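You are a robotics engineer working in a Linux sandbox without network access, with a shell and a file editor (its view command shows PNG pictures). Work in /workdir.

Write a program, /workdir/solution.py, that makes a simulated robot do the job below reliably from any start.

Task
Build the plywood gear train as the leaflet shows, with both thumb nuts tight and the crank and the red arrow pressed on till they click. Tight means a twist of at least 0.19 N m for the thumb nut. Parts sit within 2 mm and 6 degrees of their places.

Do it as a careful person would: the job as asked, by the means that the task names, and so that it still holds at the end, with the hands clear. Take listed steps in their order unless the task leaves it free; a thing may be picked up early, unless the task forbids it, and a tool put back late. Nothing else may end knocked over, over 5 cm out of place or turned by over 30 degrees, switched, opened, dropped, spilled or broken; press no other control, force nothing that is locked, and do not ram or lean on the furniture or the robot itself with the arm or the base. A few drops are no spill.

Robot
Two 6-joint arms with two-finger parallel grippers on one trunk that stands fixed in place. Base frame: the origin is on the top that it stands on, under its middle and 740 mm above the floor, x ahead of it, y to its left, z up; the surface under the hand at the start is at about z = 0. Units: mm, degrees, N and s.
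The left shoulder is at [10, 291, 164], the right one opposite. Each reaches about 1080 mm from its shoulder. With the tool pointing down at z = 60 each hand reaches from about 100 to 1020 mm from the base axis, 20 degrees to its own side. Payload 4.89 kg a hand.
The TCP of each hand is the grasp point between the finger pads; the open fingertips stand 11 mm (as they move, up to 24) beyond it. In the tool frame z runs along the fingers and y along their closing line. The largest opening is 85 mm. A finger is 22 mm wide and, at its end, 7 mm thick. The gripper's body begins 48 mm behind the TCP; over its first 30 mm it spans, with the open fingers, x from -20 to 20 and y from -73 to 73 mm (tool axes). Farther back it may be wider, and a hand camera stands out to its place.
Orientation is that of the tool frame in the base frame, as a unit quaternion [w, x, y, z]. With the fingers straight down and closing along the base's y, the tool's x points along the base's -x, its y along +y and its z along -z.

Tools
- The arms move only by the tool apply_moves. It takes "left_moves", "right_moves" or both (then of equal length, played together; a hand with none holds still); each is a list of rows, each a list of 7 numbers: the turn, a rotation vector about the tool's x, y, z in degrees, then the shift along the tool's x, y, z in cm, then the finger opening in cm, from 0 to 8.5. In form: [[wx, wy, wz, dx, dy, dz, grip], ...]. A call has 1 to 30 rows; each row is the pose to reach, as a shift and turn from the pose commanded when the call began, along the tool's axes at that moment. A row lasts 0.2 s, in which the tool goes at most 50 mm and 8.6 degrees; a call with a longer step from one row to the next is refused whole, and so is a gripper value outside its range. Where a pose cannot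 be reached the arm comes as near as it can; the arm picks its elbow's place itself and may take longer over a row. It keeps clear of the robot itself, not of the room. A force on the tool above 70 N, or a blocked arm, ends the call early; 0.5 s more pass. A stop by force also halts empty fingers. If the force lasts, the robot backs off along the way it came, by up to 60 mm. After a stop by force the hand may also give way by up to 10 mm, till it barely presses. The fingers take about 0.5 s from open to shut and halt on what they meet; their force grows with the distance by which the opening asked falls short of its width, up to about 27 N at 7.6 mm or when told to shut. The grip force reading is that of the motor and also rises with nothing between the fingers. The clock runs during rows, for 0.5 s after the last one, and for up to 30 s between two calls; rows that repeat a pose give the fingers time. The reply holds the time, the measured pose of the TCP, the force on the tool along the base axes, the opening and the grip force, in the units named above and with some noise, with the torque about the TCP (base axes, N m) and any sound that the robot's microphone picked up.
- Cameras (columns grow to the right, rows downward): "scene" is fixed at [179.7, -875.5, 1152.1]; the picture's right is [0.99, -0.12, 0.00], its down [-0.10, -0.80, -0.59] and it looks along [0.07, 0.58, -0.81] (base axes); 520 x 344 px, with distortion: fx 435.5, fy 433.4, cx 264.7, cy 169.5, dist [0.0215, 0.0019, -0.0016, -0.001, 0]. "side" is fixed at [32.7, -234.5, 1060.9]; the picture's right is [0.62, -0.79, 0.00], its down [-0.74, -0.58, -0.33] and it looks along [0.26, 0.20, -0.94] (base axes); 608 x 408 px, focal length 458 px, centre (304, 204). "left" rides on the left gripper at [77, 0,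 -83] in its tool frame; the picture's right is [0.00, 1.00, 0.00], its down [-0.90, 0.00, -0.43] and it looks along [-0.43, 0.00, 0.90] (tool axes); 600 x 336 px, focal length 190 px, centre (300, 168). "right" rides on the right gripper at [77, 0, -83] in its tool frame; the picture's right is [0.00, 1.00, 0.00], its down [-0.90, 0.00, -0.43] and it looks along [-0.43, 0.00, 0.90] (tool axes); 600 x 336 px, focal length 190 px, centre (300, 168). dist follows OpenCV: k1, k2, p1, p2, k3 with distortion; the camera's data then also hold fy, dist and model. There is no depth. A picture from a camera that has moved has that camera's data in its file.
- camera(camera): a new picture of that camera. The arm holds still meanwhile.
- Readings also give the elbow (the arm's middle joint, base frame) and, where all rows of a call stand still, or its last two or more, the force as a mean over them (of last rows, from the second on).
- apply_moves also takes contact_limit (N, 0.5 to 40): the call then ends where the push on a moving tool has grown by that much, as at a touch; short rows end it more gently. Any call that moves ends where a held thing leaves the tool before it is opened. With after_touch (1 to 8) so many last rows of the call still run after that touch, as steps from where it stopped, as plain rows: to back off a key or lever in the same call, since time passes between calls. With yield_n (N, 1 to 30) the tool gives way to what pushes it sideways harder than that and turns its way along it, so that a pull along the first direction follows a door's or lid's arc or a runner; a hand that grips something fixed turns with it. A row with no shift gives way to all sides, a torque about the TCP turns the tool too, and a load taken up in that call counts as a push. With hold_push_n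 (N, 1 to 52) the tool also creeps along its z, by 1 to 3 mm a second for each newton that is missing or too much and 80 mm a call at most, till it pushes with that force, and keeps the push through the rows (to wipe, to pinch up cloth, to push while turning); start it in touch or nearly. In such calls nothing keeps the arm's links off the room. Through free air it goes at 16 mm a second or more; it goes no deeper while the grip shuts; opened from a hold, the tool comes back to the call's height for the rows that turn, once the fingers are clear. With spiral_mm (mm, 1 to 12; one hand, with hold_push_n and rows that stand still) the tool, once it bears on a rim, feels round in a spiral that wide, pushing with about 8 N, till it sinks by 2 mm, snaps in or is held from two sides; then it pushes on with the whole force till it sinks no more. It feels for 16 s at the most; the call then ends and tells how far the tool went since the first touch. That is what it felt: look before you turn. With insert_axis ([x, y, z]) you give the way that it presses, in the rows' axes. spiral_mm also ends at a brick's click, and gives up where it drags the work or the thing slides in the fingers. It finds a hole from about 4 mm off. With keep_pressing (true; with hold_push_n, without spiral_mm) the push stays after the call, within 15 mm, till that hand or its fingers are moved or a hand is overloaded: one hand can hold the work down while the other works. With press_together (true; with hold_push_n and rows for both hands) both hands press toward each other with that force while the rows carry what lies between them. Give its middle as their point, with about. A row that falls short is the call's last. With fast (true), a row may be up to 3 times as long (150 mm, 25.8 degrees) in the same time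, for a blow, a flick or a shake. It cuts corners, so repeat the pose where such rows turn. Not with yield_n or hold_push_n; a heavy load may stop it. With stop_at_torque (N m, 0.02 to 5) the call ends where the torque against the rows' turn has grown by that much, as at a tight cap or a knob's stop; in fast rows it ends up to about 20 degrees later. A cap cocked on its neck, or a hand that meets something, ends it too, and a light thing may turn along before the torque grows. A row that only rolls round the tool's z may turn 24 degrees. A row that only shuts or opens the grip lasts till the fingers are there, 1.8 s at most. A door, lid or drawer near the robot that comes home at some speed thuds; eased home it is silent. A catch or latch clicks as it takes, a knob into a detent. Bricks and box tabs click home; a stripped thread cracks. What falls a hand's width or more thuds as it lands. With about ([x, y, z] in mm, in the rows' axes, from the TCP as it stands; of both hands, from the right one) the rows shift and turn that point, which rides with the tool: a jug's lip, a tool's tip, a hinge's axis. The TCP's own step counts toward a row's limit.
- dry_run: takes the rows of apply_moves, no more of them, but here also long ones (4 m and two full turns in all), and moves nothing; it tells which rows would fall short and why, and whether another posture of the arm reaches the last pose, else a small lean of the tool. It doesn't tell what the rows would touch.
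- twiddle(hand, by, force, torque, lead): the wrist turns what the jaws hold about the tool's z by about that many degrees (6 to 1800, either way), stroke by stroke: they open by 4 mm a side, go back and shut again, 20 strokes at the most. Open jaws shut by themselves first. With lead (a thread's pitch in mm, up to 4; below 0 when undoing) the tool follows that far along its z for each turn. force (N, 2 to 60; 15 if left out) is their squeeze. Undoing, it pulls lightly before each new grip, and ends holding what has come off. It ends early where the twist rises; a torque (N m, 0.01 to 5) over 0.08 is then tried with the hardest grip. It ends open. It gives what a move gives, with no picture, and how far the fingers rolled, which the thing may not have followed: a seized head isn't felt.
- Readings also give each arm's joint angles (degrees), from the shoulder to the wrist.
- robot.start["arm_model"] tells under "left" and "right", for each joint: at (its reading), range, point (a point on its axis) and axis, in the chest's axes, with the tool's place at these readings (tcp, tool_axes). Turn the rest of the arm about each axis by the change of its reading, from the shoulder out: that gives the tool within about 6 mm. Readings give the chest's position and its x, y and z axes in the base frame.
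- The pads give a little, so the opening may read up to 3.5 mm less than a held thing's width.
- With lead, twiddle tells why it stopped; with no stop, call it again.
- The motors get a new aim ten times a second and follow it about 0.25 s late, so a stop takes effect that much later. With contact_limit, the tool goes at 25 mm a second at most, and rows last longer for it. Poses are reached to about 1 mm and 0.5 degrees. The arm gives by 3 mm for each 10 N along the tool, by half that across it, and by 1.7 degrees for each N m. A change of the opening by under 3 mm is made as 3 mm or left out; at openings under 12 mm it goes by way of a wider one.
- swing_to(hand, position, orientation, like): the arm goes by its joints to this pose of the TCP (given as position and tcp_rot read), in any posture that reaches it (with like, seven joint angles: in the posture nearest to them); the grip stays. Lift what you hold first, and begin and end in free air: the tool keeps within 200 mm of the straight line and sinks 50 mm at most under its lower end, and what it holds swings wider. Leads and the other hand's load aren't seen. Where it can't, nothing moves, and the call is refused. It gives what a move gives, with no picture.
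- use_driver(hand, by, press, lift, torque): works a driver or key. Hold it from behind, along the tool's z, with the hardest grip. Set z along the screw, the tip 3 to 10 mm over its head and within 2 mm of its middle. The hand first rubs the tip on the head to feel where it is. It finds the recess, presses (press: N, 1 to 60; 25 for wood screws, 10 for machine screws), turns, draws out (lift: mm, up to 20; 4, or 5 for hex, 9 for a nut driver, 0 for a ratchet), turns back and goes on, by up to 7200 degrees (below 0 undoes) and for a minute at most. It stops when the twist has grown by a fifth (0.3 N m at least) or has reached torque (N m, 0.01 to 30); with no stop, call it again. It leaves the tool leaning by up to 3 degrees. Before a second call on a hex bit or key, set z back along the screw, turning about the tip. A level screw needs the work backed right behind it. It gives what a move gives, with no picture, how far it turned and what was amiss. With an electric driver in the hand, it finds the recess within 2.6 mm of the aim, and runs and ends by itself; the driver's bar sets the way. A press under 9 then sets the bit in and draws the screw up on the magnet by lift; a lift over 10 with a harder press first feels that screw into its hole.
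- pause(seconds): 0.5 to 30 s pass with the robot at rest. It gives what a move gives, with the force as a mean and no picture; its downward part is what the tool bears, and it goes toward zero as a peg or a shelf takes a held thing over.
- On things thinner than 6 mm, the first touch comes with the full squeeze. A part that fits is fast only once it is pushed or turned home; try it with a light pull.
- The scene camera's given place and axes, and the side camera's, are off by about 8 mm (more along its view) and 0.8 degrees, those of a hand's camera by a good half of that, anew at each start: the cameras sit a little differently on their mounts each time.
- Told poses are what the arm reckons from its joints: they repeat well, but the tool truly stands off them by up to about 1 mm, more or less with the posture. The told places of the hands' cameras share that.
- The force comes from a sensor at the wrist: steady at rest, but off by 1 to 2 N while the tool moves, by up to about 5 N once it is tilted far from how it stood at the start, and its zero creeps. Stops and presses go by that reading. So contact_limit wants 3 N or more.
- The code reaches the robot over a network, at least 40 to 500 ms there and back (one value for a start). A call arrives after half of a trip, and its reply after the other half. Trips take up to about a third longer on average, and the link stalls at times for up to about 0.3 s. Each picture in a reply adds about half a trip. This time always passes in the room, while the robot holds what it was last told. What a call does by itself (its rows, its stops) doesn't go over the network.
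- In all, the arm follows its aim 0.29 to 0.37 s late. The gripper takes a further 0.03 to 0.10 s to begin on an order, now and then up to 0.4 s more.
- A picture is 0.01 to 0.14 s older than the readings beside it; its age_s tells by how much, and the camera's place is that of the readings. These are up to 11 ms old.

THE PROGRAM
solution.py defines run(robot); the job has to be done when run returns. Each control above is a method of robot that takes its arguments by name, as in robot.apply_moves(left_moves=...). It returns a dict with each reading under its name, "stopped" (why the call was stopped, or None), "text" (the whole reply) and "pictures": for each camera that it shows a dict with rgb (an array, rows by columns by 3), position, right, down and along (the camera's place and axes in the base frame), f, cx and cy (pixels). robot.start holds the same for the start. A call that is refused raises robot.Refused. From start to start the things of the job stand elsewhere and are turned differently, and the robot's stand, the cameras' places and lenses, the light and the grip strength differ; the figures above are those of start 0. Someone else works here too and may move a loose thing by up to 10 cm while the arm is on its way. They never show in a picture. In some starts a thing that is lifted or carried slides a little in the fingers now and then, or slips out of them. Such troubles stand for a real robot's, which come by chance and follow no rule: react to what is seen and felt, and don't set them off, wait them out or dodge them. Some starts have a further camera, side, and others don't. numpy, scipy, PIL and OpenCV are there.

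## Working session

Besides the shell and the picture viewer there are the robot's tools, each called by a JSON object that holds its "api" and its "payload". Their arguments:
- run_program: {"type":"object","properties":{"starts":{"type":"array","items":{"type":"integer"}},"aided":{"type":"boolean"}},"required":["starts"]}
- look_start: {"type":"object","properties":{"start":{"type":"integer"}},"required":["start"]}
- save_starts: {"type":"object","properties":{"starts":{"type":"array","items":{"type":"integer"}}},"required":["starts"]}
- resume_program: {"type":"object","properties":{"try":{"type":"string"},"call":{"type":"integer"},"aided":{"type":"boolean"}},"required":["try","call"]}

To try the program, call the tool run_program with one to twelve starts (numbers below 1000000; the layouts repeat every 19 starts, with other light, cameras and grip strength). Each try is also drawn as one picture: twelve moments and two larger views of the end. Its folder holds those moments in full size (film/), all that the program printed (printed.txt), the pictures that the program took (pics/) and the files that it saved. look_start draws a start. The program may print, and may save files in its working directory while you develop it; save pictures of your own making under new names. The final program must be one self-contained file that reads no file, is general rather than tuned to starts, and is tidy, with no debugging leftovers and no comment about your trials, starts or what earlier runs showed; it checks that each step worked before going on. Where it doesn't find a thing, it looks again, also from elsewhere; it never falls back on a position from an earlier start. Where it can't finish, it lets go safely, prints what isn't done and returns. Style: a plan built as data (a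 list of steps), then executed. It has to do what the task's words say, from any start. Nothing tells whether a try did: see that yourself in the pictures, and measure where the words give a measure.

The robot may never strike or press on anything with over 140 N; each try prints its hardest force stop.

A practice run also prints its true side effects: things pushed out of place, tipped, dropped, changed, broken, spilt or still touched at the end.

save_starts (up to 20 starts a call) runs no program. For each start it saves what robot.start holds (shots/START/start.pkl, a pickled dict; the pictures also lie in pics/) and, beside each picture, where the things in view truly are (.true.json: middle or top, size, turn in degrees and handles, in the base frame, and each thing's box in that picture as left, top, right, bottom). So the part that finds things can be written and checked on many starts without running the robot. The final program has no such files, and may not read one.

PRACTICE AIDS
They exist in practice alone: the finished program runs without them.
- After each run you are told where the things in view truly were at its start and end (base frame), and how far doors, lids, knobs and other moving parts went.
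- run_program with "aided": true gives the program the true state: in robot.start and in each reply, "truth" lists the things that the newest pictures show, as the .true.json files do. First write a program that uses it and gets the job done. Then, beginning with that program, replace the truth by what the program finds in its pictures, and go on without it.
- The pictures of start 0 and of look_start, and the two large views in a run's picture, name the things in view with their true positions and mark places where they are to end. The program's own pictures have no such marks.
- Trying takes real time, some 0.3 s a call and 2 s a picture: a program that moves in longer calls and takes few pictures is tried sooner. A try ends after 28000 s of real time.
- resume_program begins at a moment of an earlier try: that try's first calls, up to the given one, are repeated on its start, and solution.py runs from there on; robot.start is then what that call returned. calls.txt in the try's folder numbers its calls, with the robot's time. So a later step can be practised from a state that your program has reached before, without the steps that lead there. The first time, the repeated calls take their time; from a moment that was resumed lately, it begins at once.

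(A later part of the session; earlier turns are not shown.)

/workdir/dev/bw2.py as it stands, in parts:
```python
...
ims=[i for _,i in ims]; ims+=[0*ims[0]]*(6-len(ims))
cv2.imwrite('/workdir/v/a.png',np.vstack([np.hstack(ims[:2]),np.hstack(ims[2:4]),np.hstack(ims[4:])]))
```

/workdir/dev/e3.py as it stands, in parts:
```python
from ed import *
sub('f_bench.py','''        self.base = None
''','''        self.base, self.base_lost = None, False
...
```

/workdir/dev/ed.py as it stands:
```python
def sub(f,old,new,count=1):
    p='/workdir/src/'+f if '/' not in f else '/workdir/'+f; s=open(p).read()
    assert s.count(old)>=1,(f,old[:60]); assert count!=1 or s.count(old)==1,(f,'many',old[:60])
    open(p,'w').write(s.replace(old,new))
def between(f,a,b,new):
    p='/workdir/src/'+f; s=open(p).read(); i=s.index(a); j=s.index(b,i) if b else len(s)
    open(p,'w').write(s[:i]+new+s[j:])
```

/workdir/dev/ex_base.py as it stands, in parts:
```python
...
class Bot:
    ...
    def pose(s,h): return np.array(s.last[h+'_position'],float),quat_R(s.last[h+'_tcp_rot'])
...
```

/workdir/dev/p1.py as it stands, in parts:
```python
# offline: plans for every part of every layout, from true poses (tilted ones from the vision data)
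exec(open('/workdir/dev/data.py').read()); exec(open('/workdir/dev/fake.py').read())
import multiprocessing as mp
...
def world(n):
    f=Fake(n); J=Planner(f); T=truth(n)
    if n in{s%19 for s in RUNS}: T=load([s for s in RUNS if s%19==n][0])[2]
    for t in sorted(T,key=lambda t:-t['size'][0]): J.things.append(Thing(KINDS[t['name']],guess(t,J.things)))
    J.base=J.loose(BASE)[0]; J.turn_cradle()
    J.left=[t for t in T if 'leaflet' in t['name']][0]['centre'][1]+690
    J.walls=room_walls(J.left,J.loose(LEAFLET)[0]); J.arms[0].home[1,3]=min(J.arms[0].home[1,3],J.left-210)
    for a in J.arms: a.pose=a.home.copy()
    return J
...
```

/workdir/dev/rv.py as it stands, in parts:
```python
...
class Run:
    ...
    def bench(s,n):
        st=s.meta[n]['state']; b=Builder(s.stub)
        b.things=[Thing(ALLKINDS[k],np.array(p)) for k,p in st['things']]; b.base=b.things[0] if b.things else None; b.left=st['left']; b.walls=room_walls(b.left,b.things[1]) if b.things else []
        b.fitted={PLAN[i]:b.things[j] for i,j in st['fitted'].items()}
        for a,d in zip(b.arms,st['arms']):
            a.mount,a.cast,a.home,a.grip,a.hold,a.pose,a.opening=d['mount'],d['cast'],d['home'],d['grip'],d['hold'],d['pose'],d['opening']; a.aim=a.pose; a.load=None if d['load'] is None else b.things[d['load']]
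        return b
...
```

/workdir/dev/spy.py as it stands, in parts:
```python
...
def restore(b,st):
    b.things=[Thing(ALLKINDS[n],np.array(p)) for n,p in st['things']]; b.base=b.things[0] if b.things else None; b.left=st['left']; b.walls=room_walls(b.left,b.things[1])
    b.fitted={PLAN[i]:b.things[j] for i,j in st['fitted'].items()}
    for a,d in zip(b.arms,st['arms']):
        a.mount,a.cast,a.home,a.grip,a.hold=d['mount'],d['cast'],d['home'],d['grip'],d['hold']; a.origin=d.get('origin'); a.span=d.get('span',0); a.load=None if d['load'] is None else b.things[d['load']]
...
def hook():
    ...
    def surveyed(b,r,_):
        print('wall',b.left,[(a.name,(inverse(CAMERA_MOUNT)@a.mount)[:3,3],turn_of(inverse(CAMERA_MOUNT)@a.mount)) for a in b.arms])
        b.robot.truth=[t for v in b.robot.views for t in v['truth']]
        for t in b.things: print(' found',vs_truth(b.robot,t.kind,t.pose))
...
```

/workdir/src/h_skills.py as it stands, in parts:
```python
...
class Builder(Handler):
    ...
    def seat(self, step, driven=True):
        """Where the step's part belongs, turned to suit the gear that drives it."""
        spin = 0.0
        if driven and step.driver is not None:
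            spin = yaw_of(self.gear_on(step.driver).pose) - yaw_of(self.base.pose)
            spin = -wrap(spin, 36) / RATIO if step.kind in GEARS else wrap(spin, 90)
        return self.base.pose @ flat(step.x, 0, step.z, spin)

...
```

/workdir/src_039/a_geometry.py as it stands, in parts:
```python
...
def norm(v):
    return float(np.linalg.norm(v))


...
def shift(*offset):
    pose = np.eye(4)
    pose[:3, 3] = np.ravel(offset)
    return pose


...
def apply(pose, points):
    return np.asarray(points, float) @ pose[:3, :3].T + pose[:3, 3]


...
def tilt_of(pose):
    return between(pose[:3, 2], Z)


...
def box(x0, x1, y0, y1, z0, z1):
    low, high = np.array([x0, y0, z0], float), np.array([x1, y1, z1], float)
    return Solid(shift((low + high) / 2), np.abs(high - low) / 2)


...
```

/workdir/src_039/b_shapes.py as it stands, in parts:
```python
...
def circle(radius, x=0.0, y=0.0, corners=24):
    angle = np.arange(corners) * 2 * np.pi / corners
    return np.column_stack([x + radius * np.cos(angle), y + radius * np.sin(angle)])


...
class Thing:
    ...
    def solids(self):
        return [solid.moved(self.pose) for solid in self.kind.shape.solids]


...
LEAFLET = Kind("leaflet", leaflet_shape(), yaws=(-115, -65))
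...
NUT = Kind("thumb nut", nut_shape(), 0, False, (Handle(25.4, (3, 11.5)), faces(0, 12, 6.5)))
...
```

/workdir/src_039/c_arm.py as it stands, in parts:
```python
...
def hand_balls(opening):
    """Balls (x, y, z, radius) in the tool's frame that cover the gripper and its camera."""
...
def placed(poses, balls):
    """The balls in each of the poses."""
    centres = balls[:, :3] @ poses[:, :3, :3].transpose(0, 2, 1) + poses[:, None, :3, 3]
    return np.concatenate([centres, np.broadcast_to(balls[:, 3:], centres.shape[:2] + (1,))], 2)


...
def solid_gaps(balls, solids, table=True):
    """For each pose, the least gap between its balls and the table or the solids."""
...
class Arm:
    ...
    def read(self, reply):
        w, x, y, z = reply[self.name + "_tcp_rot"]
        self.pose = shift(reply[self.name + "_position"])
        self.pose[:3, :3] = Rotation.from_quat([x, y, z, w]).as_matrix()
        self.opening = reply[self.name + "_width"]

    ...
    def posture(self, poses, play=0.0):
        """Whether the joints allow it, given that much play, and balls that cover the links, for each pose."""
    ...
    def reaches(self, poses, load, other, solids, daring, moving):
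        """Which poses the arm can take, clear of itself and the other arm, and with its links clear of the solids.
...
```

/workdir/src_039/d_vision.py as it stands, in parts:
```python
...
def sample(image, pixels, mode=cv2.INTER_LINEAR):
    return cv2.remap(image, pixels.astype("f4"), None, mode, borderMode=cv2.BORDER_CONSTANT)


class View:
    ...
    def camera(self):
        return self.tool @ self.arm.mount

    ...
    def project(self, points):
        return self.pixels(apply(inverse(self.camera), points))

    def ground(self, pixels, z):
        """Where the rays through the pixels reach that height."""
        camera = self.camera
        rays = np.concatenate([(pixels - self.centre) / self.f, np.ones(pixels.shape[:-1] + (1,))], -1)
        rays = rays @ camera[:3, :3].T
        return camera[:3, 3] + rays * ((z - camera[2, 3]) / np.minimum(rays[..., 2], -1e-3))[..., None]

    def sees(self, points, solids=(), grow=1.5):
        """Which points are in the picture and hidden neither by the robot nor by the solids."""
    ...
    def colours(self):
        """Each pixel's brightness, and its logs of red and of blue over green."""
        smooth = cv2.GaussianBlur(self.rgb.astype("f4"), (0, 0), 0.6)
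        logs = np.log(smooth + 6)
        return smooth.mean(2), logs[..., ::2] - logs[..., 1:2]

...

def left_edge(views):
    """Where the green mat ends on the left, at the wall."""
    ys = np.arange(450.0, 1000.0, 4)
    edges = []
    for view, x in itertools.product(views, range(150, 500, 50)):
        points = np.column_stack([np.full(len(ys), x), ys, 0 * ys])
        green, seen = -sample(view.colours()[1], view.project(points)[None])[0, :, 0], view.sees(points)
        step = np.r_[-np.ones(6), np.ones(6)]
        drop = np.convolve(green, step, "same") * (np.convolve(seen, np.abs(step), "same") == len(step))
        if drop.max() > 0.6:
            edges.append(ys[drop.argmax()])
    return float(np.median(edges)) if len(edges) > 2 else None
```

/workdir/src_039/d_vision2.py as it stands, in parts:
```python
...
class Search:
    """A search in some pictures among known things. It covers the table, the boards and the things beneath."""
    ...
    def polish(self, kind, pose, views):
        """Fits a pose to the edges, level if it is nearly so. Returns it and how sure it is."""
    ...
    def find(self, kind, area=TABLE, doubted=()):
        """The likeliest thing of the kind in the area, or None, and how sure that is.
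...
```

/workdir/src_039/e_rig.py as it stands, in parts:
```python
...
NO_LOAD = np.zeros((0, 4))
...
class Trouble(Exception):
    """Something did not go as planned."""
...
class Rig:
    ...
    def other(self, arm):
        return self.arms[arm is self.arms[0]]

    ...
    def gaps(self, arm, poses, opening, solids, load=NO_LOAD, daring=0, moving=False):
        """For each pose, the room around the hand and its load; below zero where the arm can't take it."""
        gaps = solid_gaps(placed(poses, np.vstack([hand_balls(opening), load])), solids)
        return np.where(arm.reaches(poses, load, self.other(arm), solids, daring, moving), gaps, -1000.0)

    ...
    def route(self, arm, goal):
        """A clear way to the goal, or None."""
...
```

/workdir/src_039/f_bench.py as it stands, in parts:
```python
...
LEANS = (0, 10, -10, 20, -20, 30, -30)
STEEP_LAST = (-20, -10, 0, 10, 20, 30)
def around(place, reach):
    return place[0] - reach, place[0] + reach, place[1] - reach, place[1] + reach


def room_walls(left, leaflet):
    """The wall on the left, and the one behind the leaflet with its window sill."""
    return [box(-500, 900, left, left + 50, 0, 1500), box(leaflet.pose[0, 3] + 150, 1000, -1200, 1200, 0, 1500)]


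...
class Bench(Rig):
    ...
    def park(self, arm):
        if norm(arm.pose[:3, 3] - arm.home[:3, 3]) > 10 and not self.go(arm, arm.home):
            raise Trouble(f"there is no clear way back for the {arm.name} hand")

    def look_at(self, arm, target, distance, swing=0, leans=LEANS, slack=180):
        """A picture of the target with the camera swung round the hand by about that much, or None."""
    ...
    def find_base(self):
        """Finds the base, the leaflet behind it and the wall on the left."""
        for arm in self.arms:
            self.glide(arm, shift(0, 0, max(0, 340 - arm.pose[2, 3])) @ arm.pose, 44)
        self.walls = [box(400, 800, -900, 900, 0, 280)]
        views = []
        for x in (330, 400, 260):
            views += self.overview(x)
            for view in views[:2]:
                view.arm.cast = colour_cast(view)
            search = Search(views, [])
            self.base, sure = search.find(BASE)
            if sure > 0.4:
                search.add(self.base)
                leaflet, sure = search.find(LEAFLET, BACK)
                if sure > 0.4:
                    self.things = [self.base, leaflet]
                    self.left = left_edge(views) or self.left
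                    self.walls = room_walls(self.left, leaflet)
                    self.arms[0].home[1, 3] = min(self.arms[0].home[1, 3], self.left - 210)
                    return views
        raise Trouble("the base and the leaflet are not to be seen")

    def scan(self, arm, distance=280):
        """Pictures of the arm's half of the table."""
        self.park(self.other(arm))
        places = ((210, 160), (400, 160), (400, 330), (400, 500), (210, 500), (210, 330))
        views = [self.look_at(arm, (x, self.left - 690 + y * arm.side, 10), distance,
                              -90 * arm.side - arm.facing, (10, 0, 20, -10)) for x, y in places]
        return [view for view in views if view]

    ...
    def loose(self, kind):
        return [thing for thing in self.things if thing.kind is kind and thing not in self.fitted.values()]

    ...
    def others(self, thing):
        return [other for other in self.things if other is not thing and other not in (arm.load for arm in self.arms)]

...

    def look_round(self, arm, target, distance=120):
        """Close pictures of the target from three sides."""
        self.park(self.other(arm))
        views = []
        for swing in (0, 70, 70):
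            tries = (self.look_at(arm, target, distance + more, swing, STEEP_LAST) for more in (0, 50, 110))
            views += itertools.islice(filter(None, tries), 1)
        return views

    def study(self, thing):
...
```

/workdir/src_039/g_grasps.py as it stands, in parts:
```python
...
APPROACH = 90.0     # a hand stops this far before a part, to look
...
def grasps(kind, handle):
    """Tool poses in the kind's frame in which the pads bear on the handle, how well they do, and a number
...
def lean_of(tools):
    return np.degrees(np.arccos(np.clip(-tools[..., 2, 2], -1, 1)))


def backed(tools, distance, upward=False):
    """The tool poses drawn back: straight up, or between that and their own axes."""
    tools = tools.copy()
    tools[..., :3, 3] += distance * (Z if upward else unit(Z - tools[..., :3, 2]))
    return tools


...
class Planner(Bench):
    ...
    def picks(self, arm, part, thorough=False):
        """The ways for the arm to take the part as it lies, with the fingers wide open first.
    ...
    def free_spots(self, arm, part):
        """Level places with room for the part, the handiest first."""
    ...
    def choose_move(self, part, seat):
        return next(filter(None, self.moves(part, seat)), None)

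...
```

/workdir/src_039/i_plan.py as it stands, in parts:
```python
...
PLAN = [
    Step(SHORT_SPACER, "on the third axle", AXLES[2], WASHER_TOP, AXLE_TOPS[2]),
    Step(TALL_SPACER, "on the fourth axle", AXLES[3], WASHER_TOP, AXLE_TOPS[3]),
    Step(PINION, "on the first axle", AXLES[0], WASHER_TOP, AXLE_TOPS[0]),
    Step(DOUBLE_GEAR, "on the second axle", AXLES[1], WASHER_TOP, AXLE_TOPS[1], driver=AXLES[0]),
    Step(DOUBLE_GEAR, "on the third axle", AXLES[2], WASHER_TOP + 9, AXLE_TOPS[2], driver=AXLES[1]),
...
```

```bash
cd /workdir; export OMP_NUM_THREADS=1 OPENBLAS_NUM_THREADS=1; grep -n "def solid_gaps" -A22 -r src/ | cut -d- -f3- | head -30; python - <<'E'
exec(open('/workdir/dev/ed.py').read())
s=open('/workdir/src/d_vision.py').read()
s=s[:s.index('def left_edge(views):')]+'''def mat_edge(views, starts, way):
    """Where the green mat ends at a wall, going that way from the starts; None if that is not seen."""
    edges = []
    for view, start in itertools.product(views, starts):
        points = start + np.outer(np.arange(0, 550.0, 4), way)
        green, seen = -sample(view.colours()[1], view.project(points)[None])[0, :, 0], view.sees(points)
        step = np.r_[-np.ones(6), np.ones(6)]
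        drop = np.convolve(green, step, "same") * (np.convolve(seen, np.abs(step), "same") == len(step))
        if drop.max() > 0.6:
            edges.append(points[drop.argmax()] @ way)
    return float(np.median(edges)) if len(edges) > 2 else None
'''
open('/workdir/src/d_vision.py','w').write(s)
sub('f_bench.py','''def room_walls(left, leaflet):
    """The wall on the left, and the one behind the leaflet with its window sill."""
    return [box(-500, 900, left, left + 50, 0, 1500), box(leaflet.pose[0, 3] + 150, 1000, -1200, 1200, 0, 1500)]
''','''def room_walls(left, back):
    """The wall on the left, the one at the back, and its window sill."""
    return [box(-500, 900, left, left + 50, 0, 1500),
            box(back - 5, 1000, -1200, 1200, 0, 1500), box(back - 55, 1000, -1200, 1200, 120, 1500)]
''')
sub('f_bench.py','''                    self.left = left_edge(views) or self.left
                    self.walls = room_walls(self.left, leaflet)
                    self.arms[0].home[1, 3] = min(self.arms[0].home[1, 3], self.left - 210)
                    return views
        raise Trouble("the base and the leaflet are not to be seen")
''','''                    self.find_walls(views, *leaflet.pose[:2, 3])
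                    return views
        raise Trouble("the base and the leaflet are not to be seen")

    def find_walls(self, views, x, y):
        """Finds the wall on the left, and the one behind the leaflet, which stands at x and y."""
        self.left = mat_edge(views, [(ahead, 450, 0) for ahead in range(150, 500, 50)], Y) or self.left
        back = mat_edge(views, [(x + 100, y + aside, 0) for aside in (-450, -400, -350, -300, 300, 350, 400, 450)], X)
        self.walls = room_walls(self.left, np.clip(back or 0, x + 200, x + 260))
        self.arms[0].home[1, 3] = min(self.arms[0].home[1, 3], self.left - 210)
''')
sub('f_bench.py','"""Finds the base, the leaflet behind it and the wall on the left."""','"""Finds the base, the leaflet behind it and the walls."""')
sub('f_bench.py','''    def look_round(self, arm, target, distance=120):
        """Close pictures of the target from three sides."""
        self.park(self.other(arm))
        views = []
        for swing in (0, 70, 70):
            tries = (self.look_at(arm, target, distance + more, swing, STEEP_LAST) for more in (0, 50, 110))
            views += itertools.islice(filter(None, tries), 1)
        return views
''','''    def look_close(self, arm, target, distance, swing, leans):
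        """A picture of the target from that distance or, where there is no room, from farther off; or None."""
        self.park(self.other(arm))
        tries = (self.look_at(arm, target, distance + more, swing, leans) for more in (0, 50, 110))
        return next(filter(None, tries), None)

    def look_round(self, arm, target, distance=120):
        """Close pictures of the target from three sides."""
        views = [self.look_close(arm, target, distance, swing, STEEP_LAST) for swing in (0, 70, 70)]
        return [view for view in views if view]
''')
sub('f_bench.py','''            self.park(self.other(arm))
            view = self.look_at(arm, before, distance + thing.kind.radius / 2, swing, STEEP_LAST if views else LEANS)
''','''            view = self.look_close(arm, before, distance + thing.kind.radius / 2, swing, STEEP_LAST if views else LEANS)
''')
import re
for f in ('rv.py','spy.py','p1.py'):
    p='/workdir/dev/'+f; s=open(p).read()
    s=s.replace('room_walls(b.left,b.things[1])','room_walls(b.left,734 if b.things[1].pose[0,3]>472 else 685)').replace('room_walls(J.left,J.loose(LEAFLET)[0])','room_walls(J.left,734 if J.loose(LEAFLET)[0].pose[0,3]>472 else 685)')
    s=s.replace("print('wall',b.left,","print('wall',b.left,'back',b.walls[1].pose[0,3]-b.walls[1].half[0]+5,")
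    open(p,'w').write(s)
E
cat > dev/bw.py <<'E'
exec(open('/workdir/dev/rv.py').read())
for d in sorted(glob.glob('/workdir/runs/03[789]_*')):
    name=os.path.basename(d); n=int(name.split('start')[1])%19
    r=Run(name); ns=sorted(r.meta)
    last=r.bench(ns[30]); leaf=last.things[1]
    V=[r.view(k) for k in ns[:2]]
    old=last.left; last.find_walls(V,*leaf.pose[:2,3])
    print(n,name,leaf.pose[0,3].round(),'back',round(last.walls[1].pose[0,3]-last.walls[1].half[0]+5),'left',last.left,old,end=' | ')
    if n%2: print()
E
python dev/bw.py
```

```text
src/c_arm.py:59:def solid_gaps(balls, solids, table=True):
    """For each pose, the least gap between its balls and the table or the solids."""
    gaps = (balls[..., 2] - balls[..., 3]).min(1) if table else np.full(len(balls), np.inf)
    centres, radii = np.ascontiguousarray(balls[..., :3]), balls[..., 3]
    low = np.array([(centres[..., k] - radii).min() for k in range(3)]) - 20
    high = np.array([(centres[..., k] + radii).max() for k in range(3)]) + 20
    for solid in solids:
        extent = np.abs(solid.pose[:3, :3]) @ solid.half
        if (solid.pose[:3, 3] + extent > low).all() and (solid.pose[:3, 3] - extent < high).all():
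            gaps = np.minimum(gaps, (solid.distance(centres) - radii).min(1))
    return gaps


class Arm:
    """One arm. The sums are those of the right arm; the left one is its mirror image."""

    def __init__(self, name, start):
        model = start["arm_model"][name]
        self.name = name
        self.side = 1 if name == "left" else -1
        self.mirror = np.array([1.0, -self.side, 1.0])
        self.root = np.array(model["point"][0]) + start["chest position"]
        self.limits = np.delete(np.array(model["range"]), 2, 0) + (3, -3)
12 037_start240 505.0 back 729 left 594.0 594.0 | 13 037_start241 484.0 back 724 left 734.0 734.0 | 
14 037_start242 505.0 back 725 left 598.0 598.0 | 15 037_start243 506.0 back 708 left 806.0 806.0 | 
16 037_start244 515.0 back 727 left 710.0 710.0 | 0 037_start247 480.0 back 724 left 594.0 594.0 | 2 037_start249 467.0 back 681 left 690.0 690.0 | 4 037_start251 492.0 back 736 left 790.0 790.0 | 7 037_start254 465.0 back 673 left 638.0 638.0 | 
8 037_start255 477.0 back 729 left 590.0 590.0 | 9 037_start256 511.0 back 731 left 694.0 694.0 | 
10 037_start257 488.0 back 732 left 702.0 702.0 | 11 038_start258 427.0 back 671 left 702.0 702.0 | 
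12 038_start259 506.0 back 730 left 594.0 594.0 | 13 038_start260 485.0 back 733 left 742.0 742.0 | 
14 038_start261 505.0 back 735 left 602.0 602.0 | 15 038_start262 506.0 back 734 left 790.0 790.0 | 
16 038_start263 514.0 back 722 left 698.0 698.0 | 17 038_start264 499.0 back 731 left 650.0 650.0 | 
18 038_start265 518.0 back 734 left 594.0 594.0 | 0 038_start266 479.0 back 727 left 598.0 598.0 | 1 038_start267 507.0 back 729 left 698.0 698.0 | 
2 038_start268 466.0 back 678 left 702.0 702.0 | 3 038_start269 497.0 back 731 left 694.0 694.0 | 
12 039_start240 505.0 back 729 left 594.0 594.0 | 18 039_start265 518.0 back 734 left 594.0 594.0 | 4 039_start270 492.0 back 692 left 812.0 812.0 | 5 039_start271 501.0 back 725 left 796.0 796.0 | 
6 039_start272 522.0 back 722 left 594.0 594.0 | 7 039_start273 465.0 back 685 left 650.0 650.0 | 
8 039_start274 477.0 back 737 left 598.0 598.0 | 9 039_start275 511.0 back 727 left 690.0 690.0 | 
10 039_start276 488.0 back 732 left 694.0 694.0 | 11 039_start277 427.0 back 679 left 682.0 682.0 | 
13 039_start279 484.0 back 728 left 738.0 738.0 | 
14 039_start280 504.0 back 728 left 594.0 594.0 | 
```

```bash
cd /workdir; export OMP_NUM_THREADS=1 OPENBLAS_NUM_THREADS=1; cat > dev/y1.py <<'E'
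exec(open('/workdir/dev/rv.py').read())
r=Run('039_start280'); b=r.bench(519); nut=b.loose(NUT)[0]; print(nut.middle)
t=time.time(); step=PLAN[10]; m=b.choose_move(nut,b.seat(step)); print(time.time()-t)
print(m.arm.name,m.direct,lean_of(nut.pose@m.grasp),m.worth,m.goal[:3,3],tilt_of(m.goal))
arm=b.arms[1]
print('route',b.route(arm,backed(nut.pose@m.grasp,APPROACH)) is not None)
b.go=lambda arm,p:b.route(arm,p) is not None
b.picture=lambda arm:'pic'
for d in (120,170,197,247): print(d,[b.look_at(arm,nut.middle,d,s,STEEP_LAST) for s in (0,70)])
E
python dev/y1.py; cat > dev/y2.py <<'E'
exec(open('/workdir/dev/rv.py').read())
r=Run('039_start240'); ns=sorted(r.meta)
def sunk(S,kind,pose): return -solid_gaps(placed(pose[None],kind.balls),[s for _,s in S.floors])[0]
for last in (695,708,721,734,748):
    V=[r.view(k) for k in ns if k<=last][-4:]
    b=V[-1].b; nut=min(b.loose(NUT),key=lambda t:norm(t.middle-(211,-426,12)))
    S=Search(V,b.others(nut))
    p,s=S.polish(NUT,nut.pose,V); print(last,'old %.2f tilt %.0f sunk %.1f'%(s,tilt_of(p),sunk(S,NUT,p)),apply(p,NUT.middle).round(1))
    old=S.polish; L=[]
    def pol(*a):
        q=old(*a); L.append(q); return q
    S.polish=pol
    f,s=S.find(NUT,around(nut.middle,40))
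    for p,s in sorted(L,key=lambda q:-q[1])[:5]: print('     %.2f tilt %.0f sunk %.1f'%(s,tilt_of(p),sunk(S,NUT,p)),apply(p,NUT.middle).round(1))
E
python dev/y2.py
```

```text
[ 695.96559601 -379.04156629    5.99987747]
2.0895273685455322
695 old 0.22 tilt 53 sunk 0.9 [ 211.7 -425.9   11.2]
     0.32 tilt 88 sunk 0.9 [ 214.3 -428.4   12.4]
     0.31 tilt 62 sunk -0.2 [ 210.9 -425.8   12.8]
     0.24 tilt 55 sunk 2.1 [ 209.9 -425.6   12.3]
     0.23 tilt 80 sunk 0.7 [ 220.4 -468.3   26.7]
     0.20 tilt 180 sunk 1.9 [ 209.3 -425.8    6. ]
708 old 0.36 tilt 87 sunk 1.3 [ 214.5 -428.3   11.6]
     0.35 tilt 62 sunk -0.1 [ 210.9 -425.8   12.7]
     0.28 tilt 56 sunk 1.9 [ 209.9 -425.7   12.8]
     0.25 tilt 82 sunk 0.1 [ 220.5 -461.4   27.6]
     0.24 tilt 180 sunk 1.5 [ 209.  -425.8    6. ]
     0.23 tilt 0 sunk 1.6 [ 208.9 -425.8    6. ]
721 old 0.33 tilt 88 sunk 0.8 [ 214.3 -428.2   12.6]
     0.22 tilt 123 sunk 1.9 [ 212.  -426.4   13.7]
     0.22 tilt 0 sunk 1.2 [ 208.7 -425.9    6. ]
     0.20 tilt 180 sunk 1.7 [ 209.3 -425.9    6. ]
     0.20 tilt 52 sunk 1.8 [ 208.6 -425.9   11.8]
     0.19 tilt 82 sunk 0.2 [ 207.  -425.8   12.8]
734 old 0.30 tilt 86 sunk 2.9 [ 215.9 -427.8    9.8]
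     0.32 tilt 83 sunk 0.0 [ 220.3 -470.6   27.8]
     0.32 tilt 83 sunk 0.1 [ 220.6 -461.9   27.6]
     0.31 tilt 83 sunk 0.0 [ 220.7 -459.8   28.1]
     0.28 tilt 58 sunk 1.7 [ 209.8 -425.2   12.9]
     0.27 tilt 56 sunk 2.0 [ 210.  -425.8   12.4]
748 old 0.13 tilt 93 sunk 12.2 [ 217.6 -426.7    0.5]
     0.36 tilt 63 sunk 0.3 [ 211.1 -425.7   12.3]
     0.35 tilt 63 sunk 0.4 [ 211.1 -425.7   12.3]
     0.32 tilt 117 sunk 1.0 [ 208.8 -425.6   12.9]
     0.16 tilt 180 sunk 0.7 [ 208.  -425.8    6. ]
     0.16 tilt 0 sunk 1.5 [ 209.  -425.6    6. ]Traceback (most recent call last):
  File "/workdir/dev/y1.py", line 4, in <module>
    print(m.arm.name,m.direct,lean_of(nut.pose@m.grasp),m.worth,m.goal[:3,3],tilt_of(m.goal))
          ^^^^^
AttributeError: 'NoneType' object has no attribute 'arm'
```

```bash
cd /workdir; export OMP_NUM_THREADS=1 OPENBLAS_NUM_THREADS=1; cat src/c_arm.py | sed -n 1,58p; sed -n 80,175p src/c_arm.py; cat > dev/y1.py <<'E'
exec(open('/workdir/dev/rv.py').read())
r=Run('039_start280'); b=r.bench(519); nut=b.loose(NUT)[0]; print(nut.middle)
arm=b.arms[1]
for th in (False,True):
    for p in b.picks(arm,nut,th): print(th,p.width,p.opening,len(p.grasps),np.unique(lean_of(nut.pose@p.grasps).round()))
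print(b.free_spots(arm,nut))
b.go=lambda arm,p:b.route(arm,p) is not None
b.picture=lambda arm:'pic'
for d in (120,170,197,247): print(d,[b.look_at(arm,nut.middle,d,s,STEEP_LAST) for s in (0,70)])
E
python dev/y1.py
```

```text
# ----------------------------------------------------------------------------
# The arms: their kinematics and their bulk.
# ----------------------------------------------------------------------------

UPPER_ARM, FOREARM, ARM_OFFSET, WRIST_LINK, TOOL_LENGTH = 425.0, 392.0, 134.0, 100.0, 242.0
CAMERA_MOUNT = frame(Y, (-0.9026, 0, -0.4305), (-0.4305, 0, 0.9026), (77, 0, -83))
OPEN = 85.0
KNUCKLE_SLACK = 7.0     # the balls that cover the hand stand out by this much before its knuckles
CAUTION = 5.0       # kept between a hand and its own arm; it grows where the robot stops a hand short
HAND_BULK = np.array([(0, -69, -50, 35), (0, 69, -50, 35), (0, -44, 2, 34), (0, 44, 2, 34),
                      (88, 0, -102, 35), (-21, 0, -99, 64)], float)     # as the robot reckons it against itself


def tip_reach(opening):
    """How far the fingertips stand beyond the TCP; they swing on a link as they shut."""
    return math.sqrt(57.5 ** 2 - (opening / 2 - 5.7) ** 2) - 33.35


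def pointing_down(position, camera_side, lean=0.0):
    """A tool pose with its camera toward that heading; a positive lean puts the fingers under it."""
    return shift(position) @ turn(camera_side * Z) @ turn((180 - lean) * Y) @ turn(180 * Z)


def finger_solids(opening):
    tip, y = tip_reach(opening), opening / 2
    solids = [box(-20, 20, -40, 40, -110, -48)]
    for s in (-1, 1):
        solids += [box(-11, 11, s * y, s * (y + 9), tip - 44, tip),
                   box(-18, 18, s * (y - 1), s * (y + 32), tip - 90, tip - 40)]
    return solids


def hand_balls(opening):
    """Balls (x, y, z, radius) in the tool's frame that cover the gripper and its camera."""
    tip, y = tip_reach(opening), opening / 2
    balls = [(x, s * (y + out), tip - back, 0) for s in (-1, 1) for x in (-11, -4, 4, 11)
             for back, out in ((0, 0), (0, 7), (6, 0), (9, 8.5), (18, 0), (18, 9), (28, 9))]
    for s in (-1, 1):
        balls += [(x, s * (y + out), tip - 50, 13) for x in (-8, 8) for out in (8, 24)]
        balls += [(0, s * (y + 20), tip - 72, 25), (0, s * 52, -78, 27), (0, s * 16, -68, 25)]
    balls += [(0, 0, -115, 50), (0, 0, -160, 46), (-42, 0, -104, 34), (80, 0, -101, 30), (55, 0, -122, 22)]
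    return np.array(balls, float)


def placed(poses, balls):
    """The balls in each of the poses."""
    centres = balls[:, :3] @ poses[:, :3, :3].transpose(0, 2, 1) + poses[:, None, :3, 3]
    return np.concatenate([centres, np.broadcast_to(balls[:, 3:], centres.shape[:2] + (1,))], 2)


def ball_gaps(a, b):
    """For each pose, the least gap between two sets of balls."""
    apart = np.sqrt(sum((a[:, :, None, k] - b[:, None, :, k]) ** 2 for k in range(3)))
    return (apart - a[:, :, None, 3] - b[:, None, :, 3]).min((1, 2))


        self.root = np.array(model["point"][0]) + start["chest position"]
        self.limits = np.delete(np.array(model["range"]), 2, 0) + (3, -3)
        self.limits[2], self.limits[4] = (20, 158), (52, 128)   # neither stretched nor folded, the wrist near square
        self.home = pointing_down((330, self.root[1] + 80 * self.side, 260), 180 + 20 * self.side)
        self.front = np.array([330.0, 250 * self.side, 0])
        self.mount = CAMERA_MOUNT
        self.cast = np.zeros(2)
        self.load, self.origin = None, None     # the part in the fingers, and the pose that it was taken from
        self.hold, self.span = np.eye(4), 0.0   # its pose in the tool's frame, and its width across the fingers
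        self.caution = CAUTION
        self.read(start)
        self.aim, self.grip = self.pose, min(OPEN, self.opening)

    def read(self, reply):
        w, x, y, z = reply[self.name + "_tcp_rot"]
        self.pose = shift(reply[self.name + "_position"])
        self.pose[:3, :3] = Rotation.from_quat([x, y, z, w]).as_matrix()
        self.opening = reply[self.name + "_width"]

    @property
    def facing(self):
        """The heading of the side of the hand that has the camera."""
        return heading(self.pose[:3, 0])

    def _plane(self, wrists):
        """The arm's swing, and the directions along and across its plane."""
        away = (wrists - self.root) * self.mirror
        far = np.maximum(np.hypot(away[:, 0], away[:, 1]), ARM_OFFSET)
        swing = np.arctan2(away[:, 1], away[:, 0]) - np.arcsin(ARM_OFFSET / far)
        ahead = np.column_stack([np.cos(swing), np.sin(swing), 0 * swing])
        return swing, ahead, np.cross(Z, ahead)

    def wrist_coordinates(self, poses):
        """The wrist's place, its link's slope and its last two joints, for each tool pose."""
        wrists = poses[:, :3, 3] - TOOL_LENGTH * poses[:, :3, 2]
        _, ahead, across = self._plane(wrists)
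        x, z = poses[:, :3, 0] * self.mirror, poses[:, :3, 2] * self.mirror
        link = unit(np.cross(z, across))
        angles = [np.arctan2((link * ahead).sum(1), link[:, 2]), np.arccos((z * across).sum(1).clip(-1, 1)),
                  np.arctan2((np.cross(x, link) * z).sum(1), -(link * x).sum(1))]
        return np.column_stack([wrists, *np.degrees(angles)])

    def poses_at(self, coordinates):
        _, ahead, across = self._plane(coordinates[:, :3])
        slope, bend, roll = np.radians(coordinates[:, 3:]).T[..., None]
        link = ahead * np.sin(slope) + Z * np.cos(slope)
        z = across * np.cos(bend) + np.cross(across, link) * np.sin(bend)
        x = -link * np.cos(roll) - np.cross(z, link) * np.sin(roll)
        x, z = x * self.mirror, z * self.mirror
        poses = np.tile(np.eye(4), (len(x), 1, 1))
        poses[:, :3] = np.stack([x, np.cross(z, x), z, coordinates[:, :3] + TOOL_LENGTH * z], 2)
        return poses

    def posture(self, poses, play=0.0):
        """Whether the joints allow it, given that much play, and balls that cover the links, for each pose."""
        coordinates = self.wrist_coordinates(poses)
        swing, ahead, across = self._plane(coordinates[:, :3])
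        slope = np.radians(coordinates[:, 3:4])
        link = ahead * np.sin(slope) + Z * np.cos(slope)
        wrist = (coordinates[:, :3] - self.root) * self.mirror
        end = wrist - WRIST_LINK * link - ARM_OFFSET * across
        out, up = (end * ahead).sum(1), end[:, 2]
        cosine = (out ** 2 + up ** 2 - UPPER_ARM ** 2 - FOREARM ** 2) / (2 * UPPER_ARM * FOREARM)
        bend = np.arccos(cosine.clip(-1, 1))
        lift = np.arctan2(out, up) - np.arctan2(FOREARM * np.sin(bend), UPPER_ARM + FOREARM * np.cos(bend))
        joints = np.column_stack([np.degrees([swing, lift, bend, lift + bend - slope[:, 0] + np.pi / 2]).T,
                                  coordinates[:, 4:]])
        possible = ((joints >= self.limits[:, 0] - play) & (joints <= self.limits[:, 1] + play)).all(1) & (out > 30)
        possible &= (joints[:, 1] > -49.5) | (np.abs(joints[:, 0] + 60.5) > 24.5)      # the elbow and the mast
        elbow = UPPER_ARM * (ahead * np.sin(lift)[:, None] + Z * np.cos(lift)[:, None])
        z = poses[:, :3, 2] * self.mirror
        balls = [(0 * end - Z * down, radius) for down, radius in ((150, 78), (105, 68), (55, 63), (0, 63))]
        balls += [(across * y, 63) for y in (50, 100, 150)]
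        balls += [(across * 138 + elbow * k, 53) for k in np.linspace(0.14, 1, 8)]
        balls += [(elbow + across * y, 60) for y in (80, 20)]
        balls += [(elbow + (end - elbow) * k + across * 7, 42) for k in np.linspace(0.15, 1, 8)]
        balls += [(end + across * y, 44) for y in (-10, 65, 130)]
        balls += [(wrist - link * 50, 42), (wrist, 46), (wrist - z * 20, 44), (wrist + z * 45, 42)]
        return possible, np.stack([np.column_stack([centre * self.mirror + self.root, np.full(len(end), radius)])
                                   for centre, radius in balls], 1)

    def balls(self, parked=False):
        """The whole arm as it stands, or, with some room to spare, as it does when it is parked."""
        pose = (self.home if parked else self.pose)[None]
        balls = np.concatenate([self.posture(pose)[1], placed(pose, hand_balls(self.opening)[::-1][:27])], 1)
        return balls + (0, 0, 0, 12 * parked)

    def reaches(self, poses, load, other, solids, daring, moving):
        """Which poses the arm can take, clear of itself and the other arm, and with its links clear of the solids.
        A plan takes the other arm to be parked; a move takes it as it stands, and gives the joints some play."""
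        possible, links = self.posture(poses, 1.8 * moving)
        hand = placed(poses, np.vstack([HAND_BULK, load[::5] + (0, 0, 0, 15)]))
        return (possible & (ball_gaps(hand, links[:, :15]) > self.caution - daring)
                & (ball_gaps(links[:, 26:], links[:, :13]) > 30)
                & (ball_gaps(np.concatenate([links[:, 9:], hand], 1), other.balls(not moving)) > 20)
                & (solid_gaps(links[:, 15:], solids) > 15))
[ 695.96559601 -379.04156629    5.99987747]
[array([ 290.        , -225.        ,   16.01651735]), array([ 260.        , -270.        ,   16.01651735]), array([ 470., -375.,    0.]), array([ 470., -435.,    0.]), array([ 365.        , -225.        ,   16.01651735])]
120 [None, None]
170 [None, None]
197 [None, None]
247 ['pic', 'pic']
```

```bash
cd /workdir; export OMP_NUM_THREADS=1 OPENBLAS_NUM_THREADS=1; cat > dev/y1.py <<'E'
exec(open('/workdir/dev/rv.py').read())
r=Run('039_start280'); b=r.bench(519); nut=b.loose(NUT)[0]; print(nut.middle)
arm=b.arms[1]; S=b.solids(nut)
g,w,_=grasps(NUT,NUT.handles[0]); T=nut.pose@g; T=T[(lean_of(T)<72)]
ok=solid_gaps(placed(T,hand_balls(33)),S)>1.4; print(len(T),ok.sum(),np.unique(lean_of(T[ok]).round()))
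T=T[ok]
pos,links=arm.posture(T); print('joints',pos.sum())
for i,s in enumerate(S):
    gp=solid_gaps(links[pos][:,15:],[s])
    if (gp<15).any(): print(i,s.pose[:3,3].round(),s.half,(gp<15).sum(),gp.max())
print('reach',arm.reaches(T,NO_LOAD,b.arms[0],S,0,False).sum())
for back in (0,6,16,30,55,90): print(back,(b.gaps(arm,backed(T,back),33,S)>1.4).sum())
base=nut.pose.copy()
for x in (620,640,660,680,700):
    print(x,[sum(len(p.grasps) for p in b.picks(arm,nut,True)) for y in (-340,-380,-420,-500) if nut.__setattr__('pose',shift(x-696,y+379,0)@base) is None])
E
python dev/y1.py
```

```text
[ 695.96559601 -379.04156629    5.99987747]
17400 9 [60.]
joints 3
18 [ 305. -320.    8.] [135.  90.   8.] 3 8.082991498964944
reach 0
0 0
6 0
16 3
30 3
55 3
90 3
620 [45, 156, 306, 357]
640 [18, 54, 105, 141]
660 [6, 33, 60, 87]
680 [9, 18, 36, 39]
700 [0, 0, 9, 12]
```

```bash
cd /workdir; export OMP_NUM_THREADS=1 OPENBLAS_NUM_THREADS=1; cat > dev/bw3.py <<'E'
exec(open('/workdir/dev/rv.py').read())
r=Run('039_start280'); v=r.view(513)
print('floor edge',v.ground(np.array([[560.,156.],[560,145.]]),-740).round())
ims=[]
for name in ('039_start280','039_start273','039_start277'):
  r=Run(name); got=[]
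  for k in sorted(r.meta):
    v=r.view(k)
    if v.arm.name!='right': continue
    back=734 if v.b.things and v.b.things[1].pose[0,3]>472 else 685
    pts=np.array([(back+10,y,140.) for y in range(-700,-300,20)])
    c=v.camera[:3,3]
    if v.b.things and v.sees(pts).mean()>0.4 and all(norm(c-d)>60 for d in got):
        im=v.rgb[...,::-1].copy()
        for (x,z),col in {(back,0):(0,0,255),(back+5,160):(255,0,0),(back+32,130):(0,255,0),(back-22,190):(0,255,255)}.items():
            for q in v.project(np.array([(x,y,z) for y in range(-800,-250,15)],float)): cv2.circle(im,tuple(np.round(q).astype(int).tolist()),1,col,-1)
        cv2.putText(im,f'{name} {k} {c.round()}',(5,15),0,0.5,(0,0,255))
        ims.append(im); got.append(c)
    if len(got)==2: break
ims+=[0*ims[0]]*(6-len(ims))
cv2.imwrite('/workdir/v/a.png',np.vstack([np.hstack(ims[:2]),np.hstack(ims[2:4]),np.hstack(ims[4:6])]))
E
python dev/bw3.py
```

```text
floor edge [[  752. -1844.  -740.]
 [  815. -1850.  -740.]]
```

View /workdir/v/a.png

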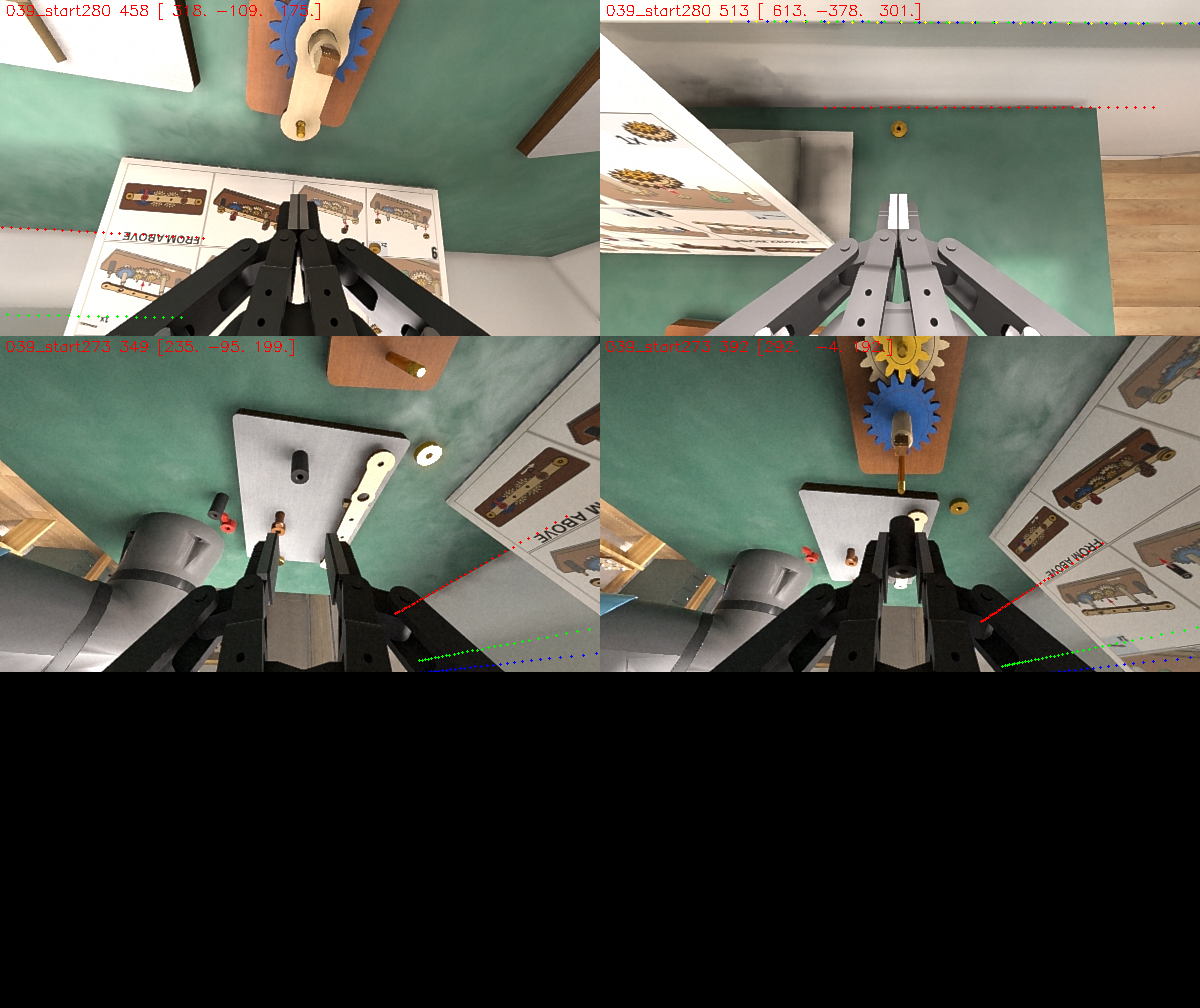

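```bash
cd /workdir; export OMP_NUM_THREADS=1 OPENBLAS_NUM_THREADS=1; python - <<'E'
exec(open('/workdir/dev/ed.py').read())
sub('f_bench.py','box(back - 5, 1000, -1200, 1200, 0, 1500), box(back - 55, 1000, -1200, 1200, 120, 1500)]','box(back, 1000, -1200, 1200, 0, 1500), box(back - 35, 1000, -1200, 1200, 140, 1500)]')
E
sed -i 's/b.walls\[1\].half\[0\]+5/b.walls[1].half[0]/' dev/spy.py
cat >> dev/y1.py <<'E'
nut.pose=base
m=b.choose_move(nut,b.seat(PLAN[10])); print(m and (m.arm.name,m.direct,lean_of(nut.pose@m.grasp),m.worth,m.goal[:3,3],tilt_of(m.goal)))
E
python dev/y1.py; (time python dev/p2.py > /tmp/p2_after4.txt) 2>&1 | grep real; diff <(cut -c1-150 /tmp/p2_after3.txt) <(cut -c1-150 /tmp/p2_after4.txt) | head -30; tail -5 /tmp/p2_after4.txt
```

```text
[ 695.96559601 -379.04156629    5.99987747]
17400 33 [40. 50. 60.]
joints 18
18 [ 305. -320.    8.] [135.  90.   8.] 3 119.62700449895425
reach 15
0 15
6 15
16 18
30 15
55 15
90 12
620 [60, 372, 696, 813]
640 [45, 156, 285, 381]
660 [18, 69, 108, 165]
680 [18, 33, 60, 84]
700 [9, 18, 45, 54]
('right', False, np.float64(49.99998751459232), np.float64(0.0680984676826264), array([ 467.        , -369.80384758,   15.6       ]), 90.0)
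real	1m17.171s
2c2
< 1: short sp l l20/20 w1.17; double g l l36/30 w1.17; output g l l22/0 w2.15; arrow via(r l20/20 w1.33 t0) r l0/0 w1.47; 15s 
---
> 1: short sp l l20/20 w1.17; double g l l36/30 w1.17; output g l l22/0 w2.15; arrow via(r l20/20 w1.33 t0) r l0/0 w1.47; 10s 
4,7c4,7
< 3: output g l l31/10 w1.83; thumb nu r l20/20 w1.42; 3s 
< 4: arrow r l10/10 w1.25; 3s 
< 5: drive pi via(l l21/65 w0.90 t15) l l0/0 w2.33; pillar s l l0/0 w2.29; arrow r l10/10 w1.11; 5s 
< 6: drive pi via(l l19/64 w0.73 t30) l l0/0 w2.33; output g l l21/0 w2.18; thumb nu r l20/20 w1.10; thumb nu r l20/20 w1.42; 4s 
---
> 3: output g l l31/10 w1.83; thumb nu r l20/20 w1.42; 2s 
> 4: arrow r l10/10 w1.25; 2s 
> 5: drive pi via(l l21/65 w0.90 t15) l l0/0 w2.33; pillar s l l0/0 w2.29; arrow r l10/10 w1.11; 4s 
> 6: drive pi via(l l19/64 w0.73 t30) l l0/0 w2.33; output g l l21/0 w2.18; thumb nu r l20/20 w1.10; thumb nu r l20/20 w1.42; 3s 
9,10c9,10
< 8: short sp l l30/30 w0.81; double g l l20/20 w1.50; thumb nu via(r l20/10 w2.07 t30) r l0/0 w1.98; arrow r l10/10 w1.25; 7s 
< 9: output g l l32/20 w1.69; thumb nu r l20/20 w1.42; thumb nu via(r l50/40 w0.07 t90) via(r l40/35 w1.35 t15) r l0/0 w1.98; 18s prepa(thumb nu d0 True
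---
> 8: short sp l l30/30 w0.81; double g l l20/20 w1.50; thumb nu via(r l20/10 w2.07 t30) r l0/0 w1.98; arrow r l10/10 w1.25; 8s 
> 9: output g l l32/20 w1.69; thumb nu r l20/20 w1.42; thumb nu via(r l50/40 w0.07 t90) via(r l40/35 w1.35 t15) r l0/0 w1.98; 19s prepa(thumb nu d0 True
14,17c14,17
< 13: thumb nu via(r l60/30 w0.26 t90) via(r l40/36 w1.20 t15) r l0/0 w1.98; 14s prepa(thumb nu d0 True 9s)
< 14: output g l l30/30 w1.72; thumb nu via(r l60/30 w0.26 t90) via(r l40/36 w1.20 t15) r l0/0 w1.98; arrow r l20/20 w1.67; 20s prepa(thumb nu d0 True 1
< 15: drive pi via(l l51/50 w0.51 t0) l l0/0 w2.33; double g l l20/20 w1.50; thumb nu via(r l21/40 w0.72 t0) r l0/0 w1.98; arrow r l10/10 w1.15; 5s prep
< 16: tall spa via(l l10/10 w1.92 t0) l l0/0 w1.98; double g via(l l30/30 w1.39 t0) l l0/0 w2.24; 4s 
---
> 13: thumb nu via(r l60/30 w0.26 t90) via(r l40/36 w1.20 t15) r l0/0 w1.98; 14s prepa(thumb nu d0 True 8s)
> 14: output g l l30/30 w1.72; thumb nu via(r l60/30 w0.26 t90) via(r l40/36 w1.20 t15) r l0/0 w1.98; arrow r l20/20 w1.67; 17s prepa(thumb nu d0 True 1
> 15: drive pi via(l l51/50 w0.51 t0) l l0/0 w2.33; double g l l20/20 w1.50; thumb nu via(r l21/40 w0.72 t0) r l0/0 w1.98; arrow r l10/10 w1.15; 4s prep
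> 16: tall spa via(l l10/10 w1.92 t0) l l0/0 w1.98; double g via(l l30/30 w1.39 t0) l l0/0 w2.24; 3s 
14: output g l l30/30 w1.72; thumb nu via(r l60/30 w0.26 t90) via(r l40/36 w1.20 t15) r l0/0 w1.98; arrow r l20/20 w1.67; 17s prepa(thumb nu d0 True 11s)
15: drive pi via(l l51/50 w0.51 t0) l l0/0 w2.33; double g l l20/20 w1.50; thumb nu via(r l21/40 w0.72 t0) r l0/0 w1.98; arrow r l10/10 w1.15; 4s prepa(thumb nu d0 False 0s) prepa(thumb nu d3 False 0s) prepa(thumb nu d6 False 0s) prepa(thumb nu d9 False 0s) prepa(thumb nu d12 False 0s)
16: tall spa via(l l10/10 w1.92 t0) l l0/0 w1.98; double g via(l l30/30 w1.39 t0) l l0/0 w2.24; 3s 
17: short spacer MISSING; double g l l23/10 w1.62; thumb nu via(r l50/40 w0.07 t90) via(r l40/35 w1.35 t15) r l0/0 w1.98; arrow via(r l30/30 w0.92 t0) r l0/0 w1.47; 13s prepa(thumb nu d0 True 8s)
18: thumb nu r l20/20 w1.42; thumb nu r l30/30 w1.13; 2s 
```

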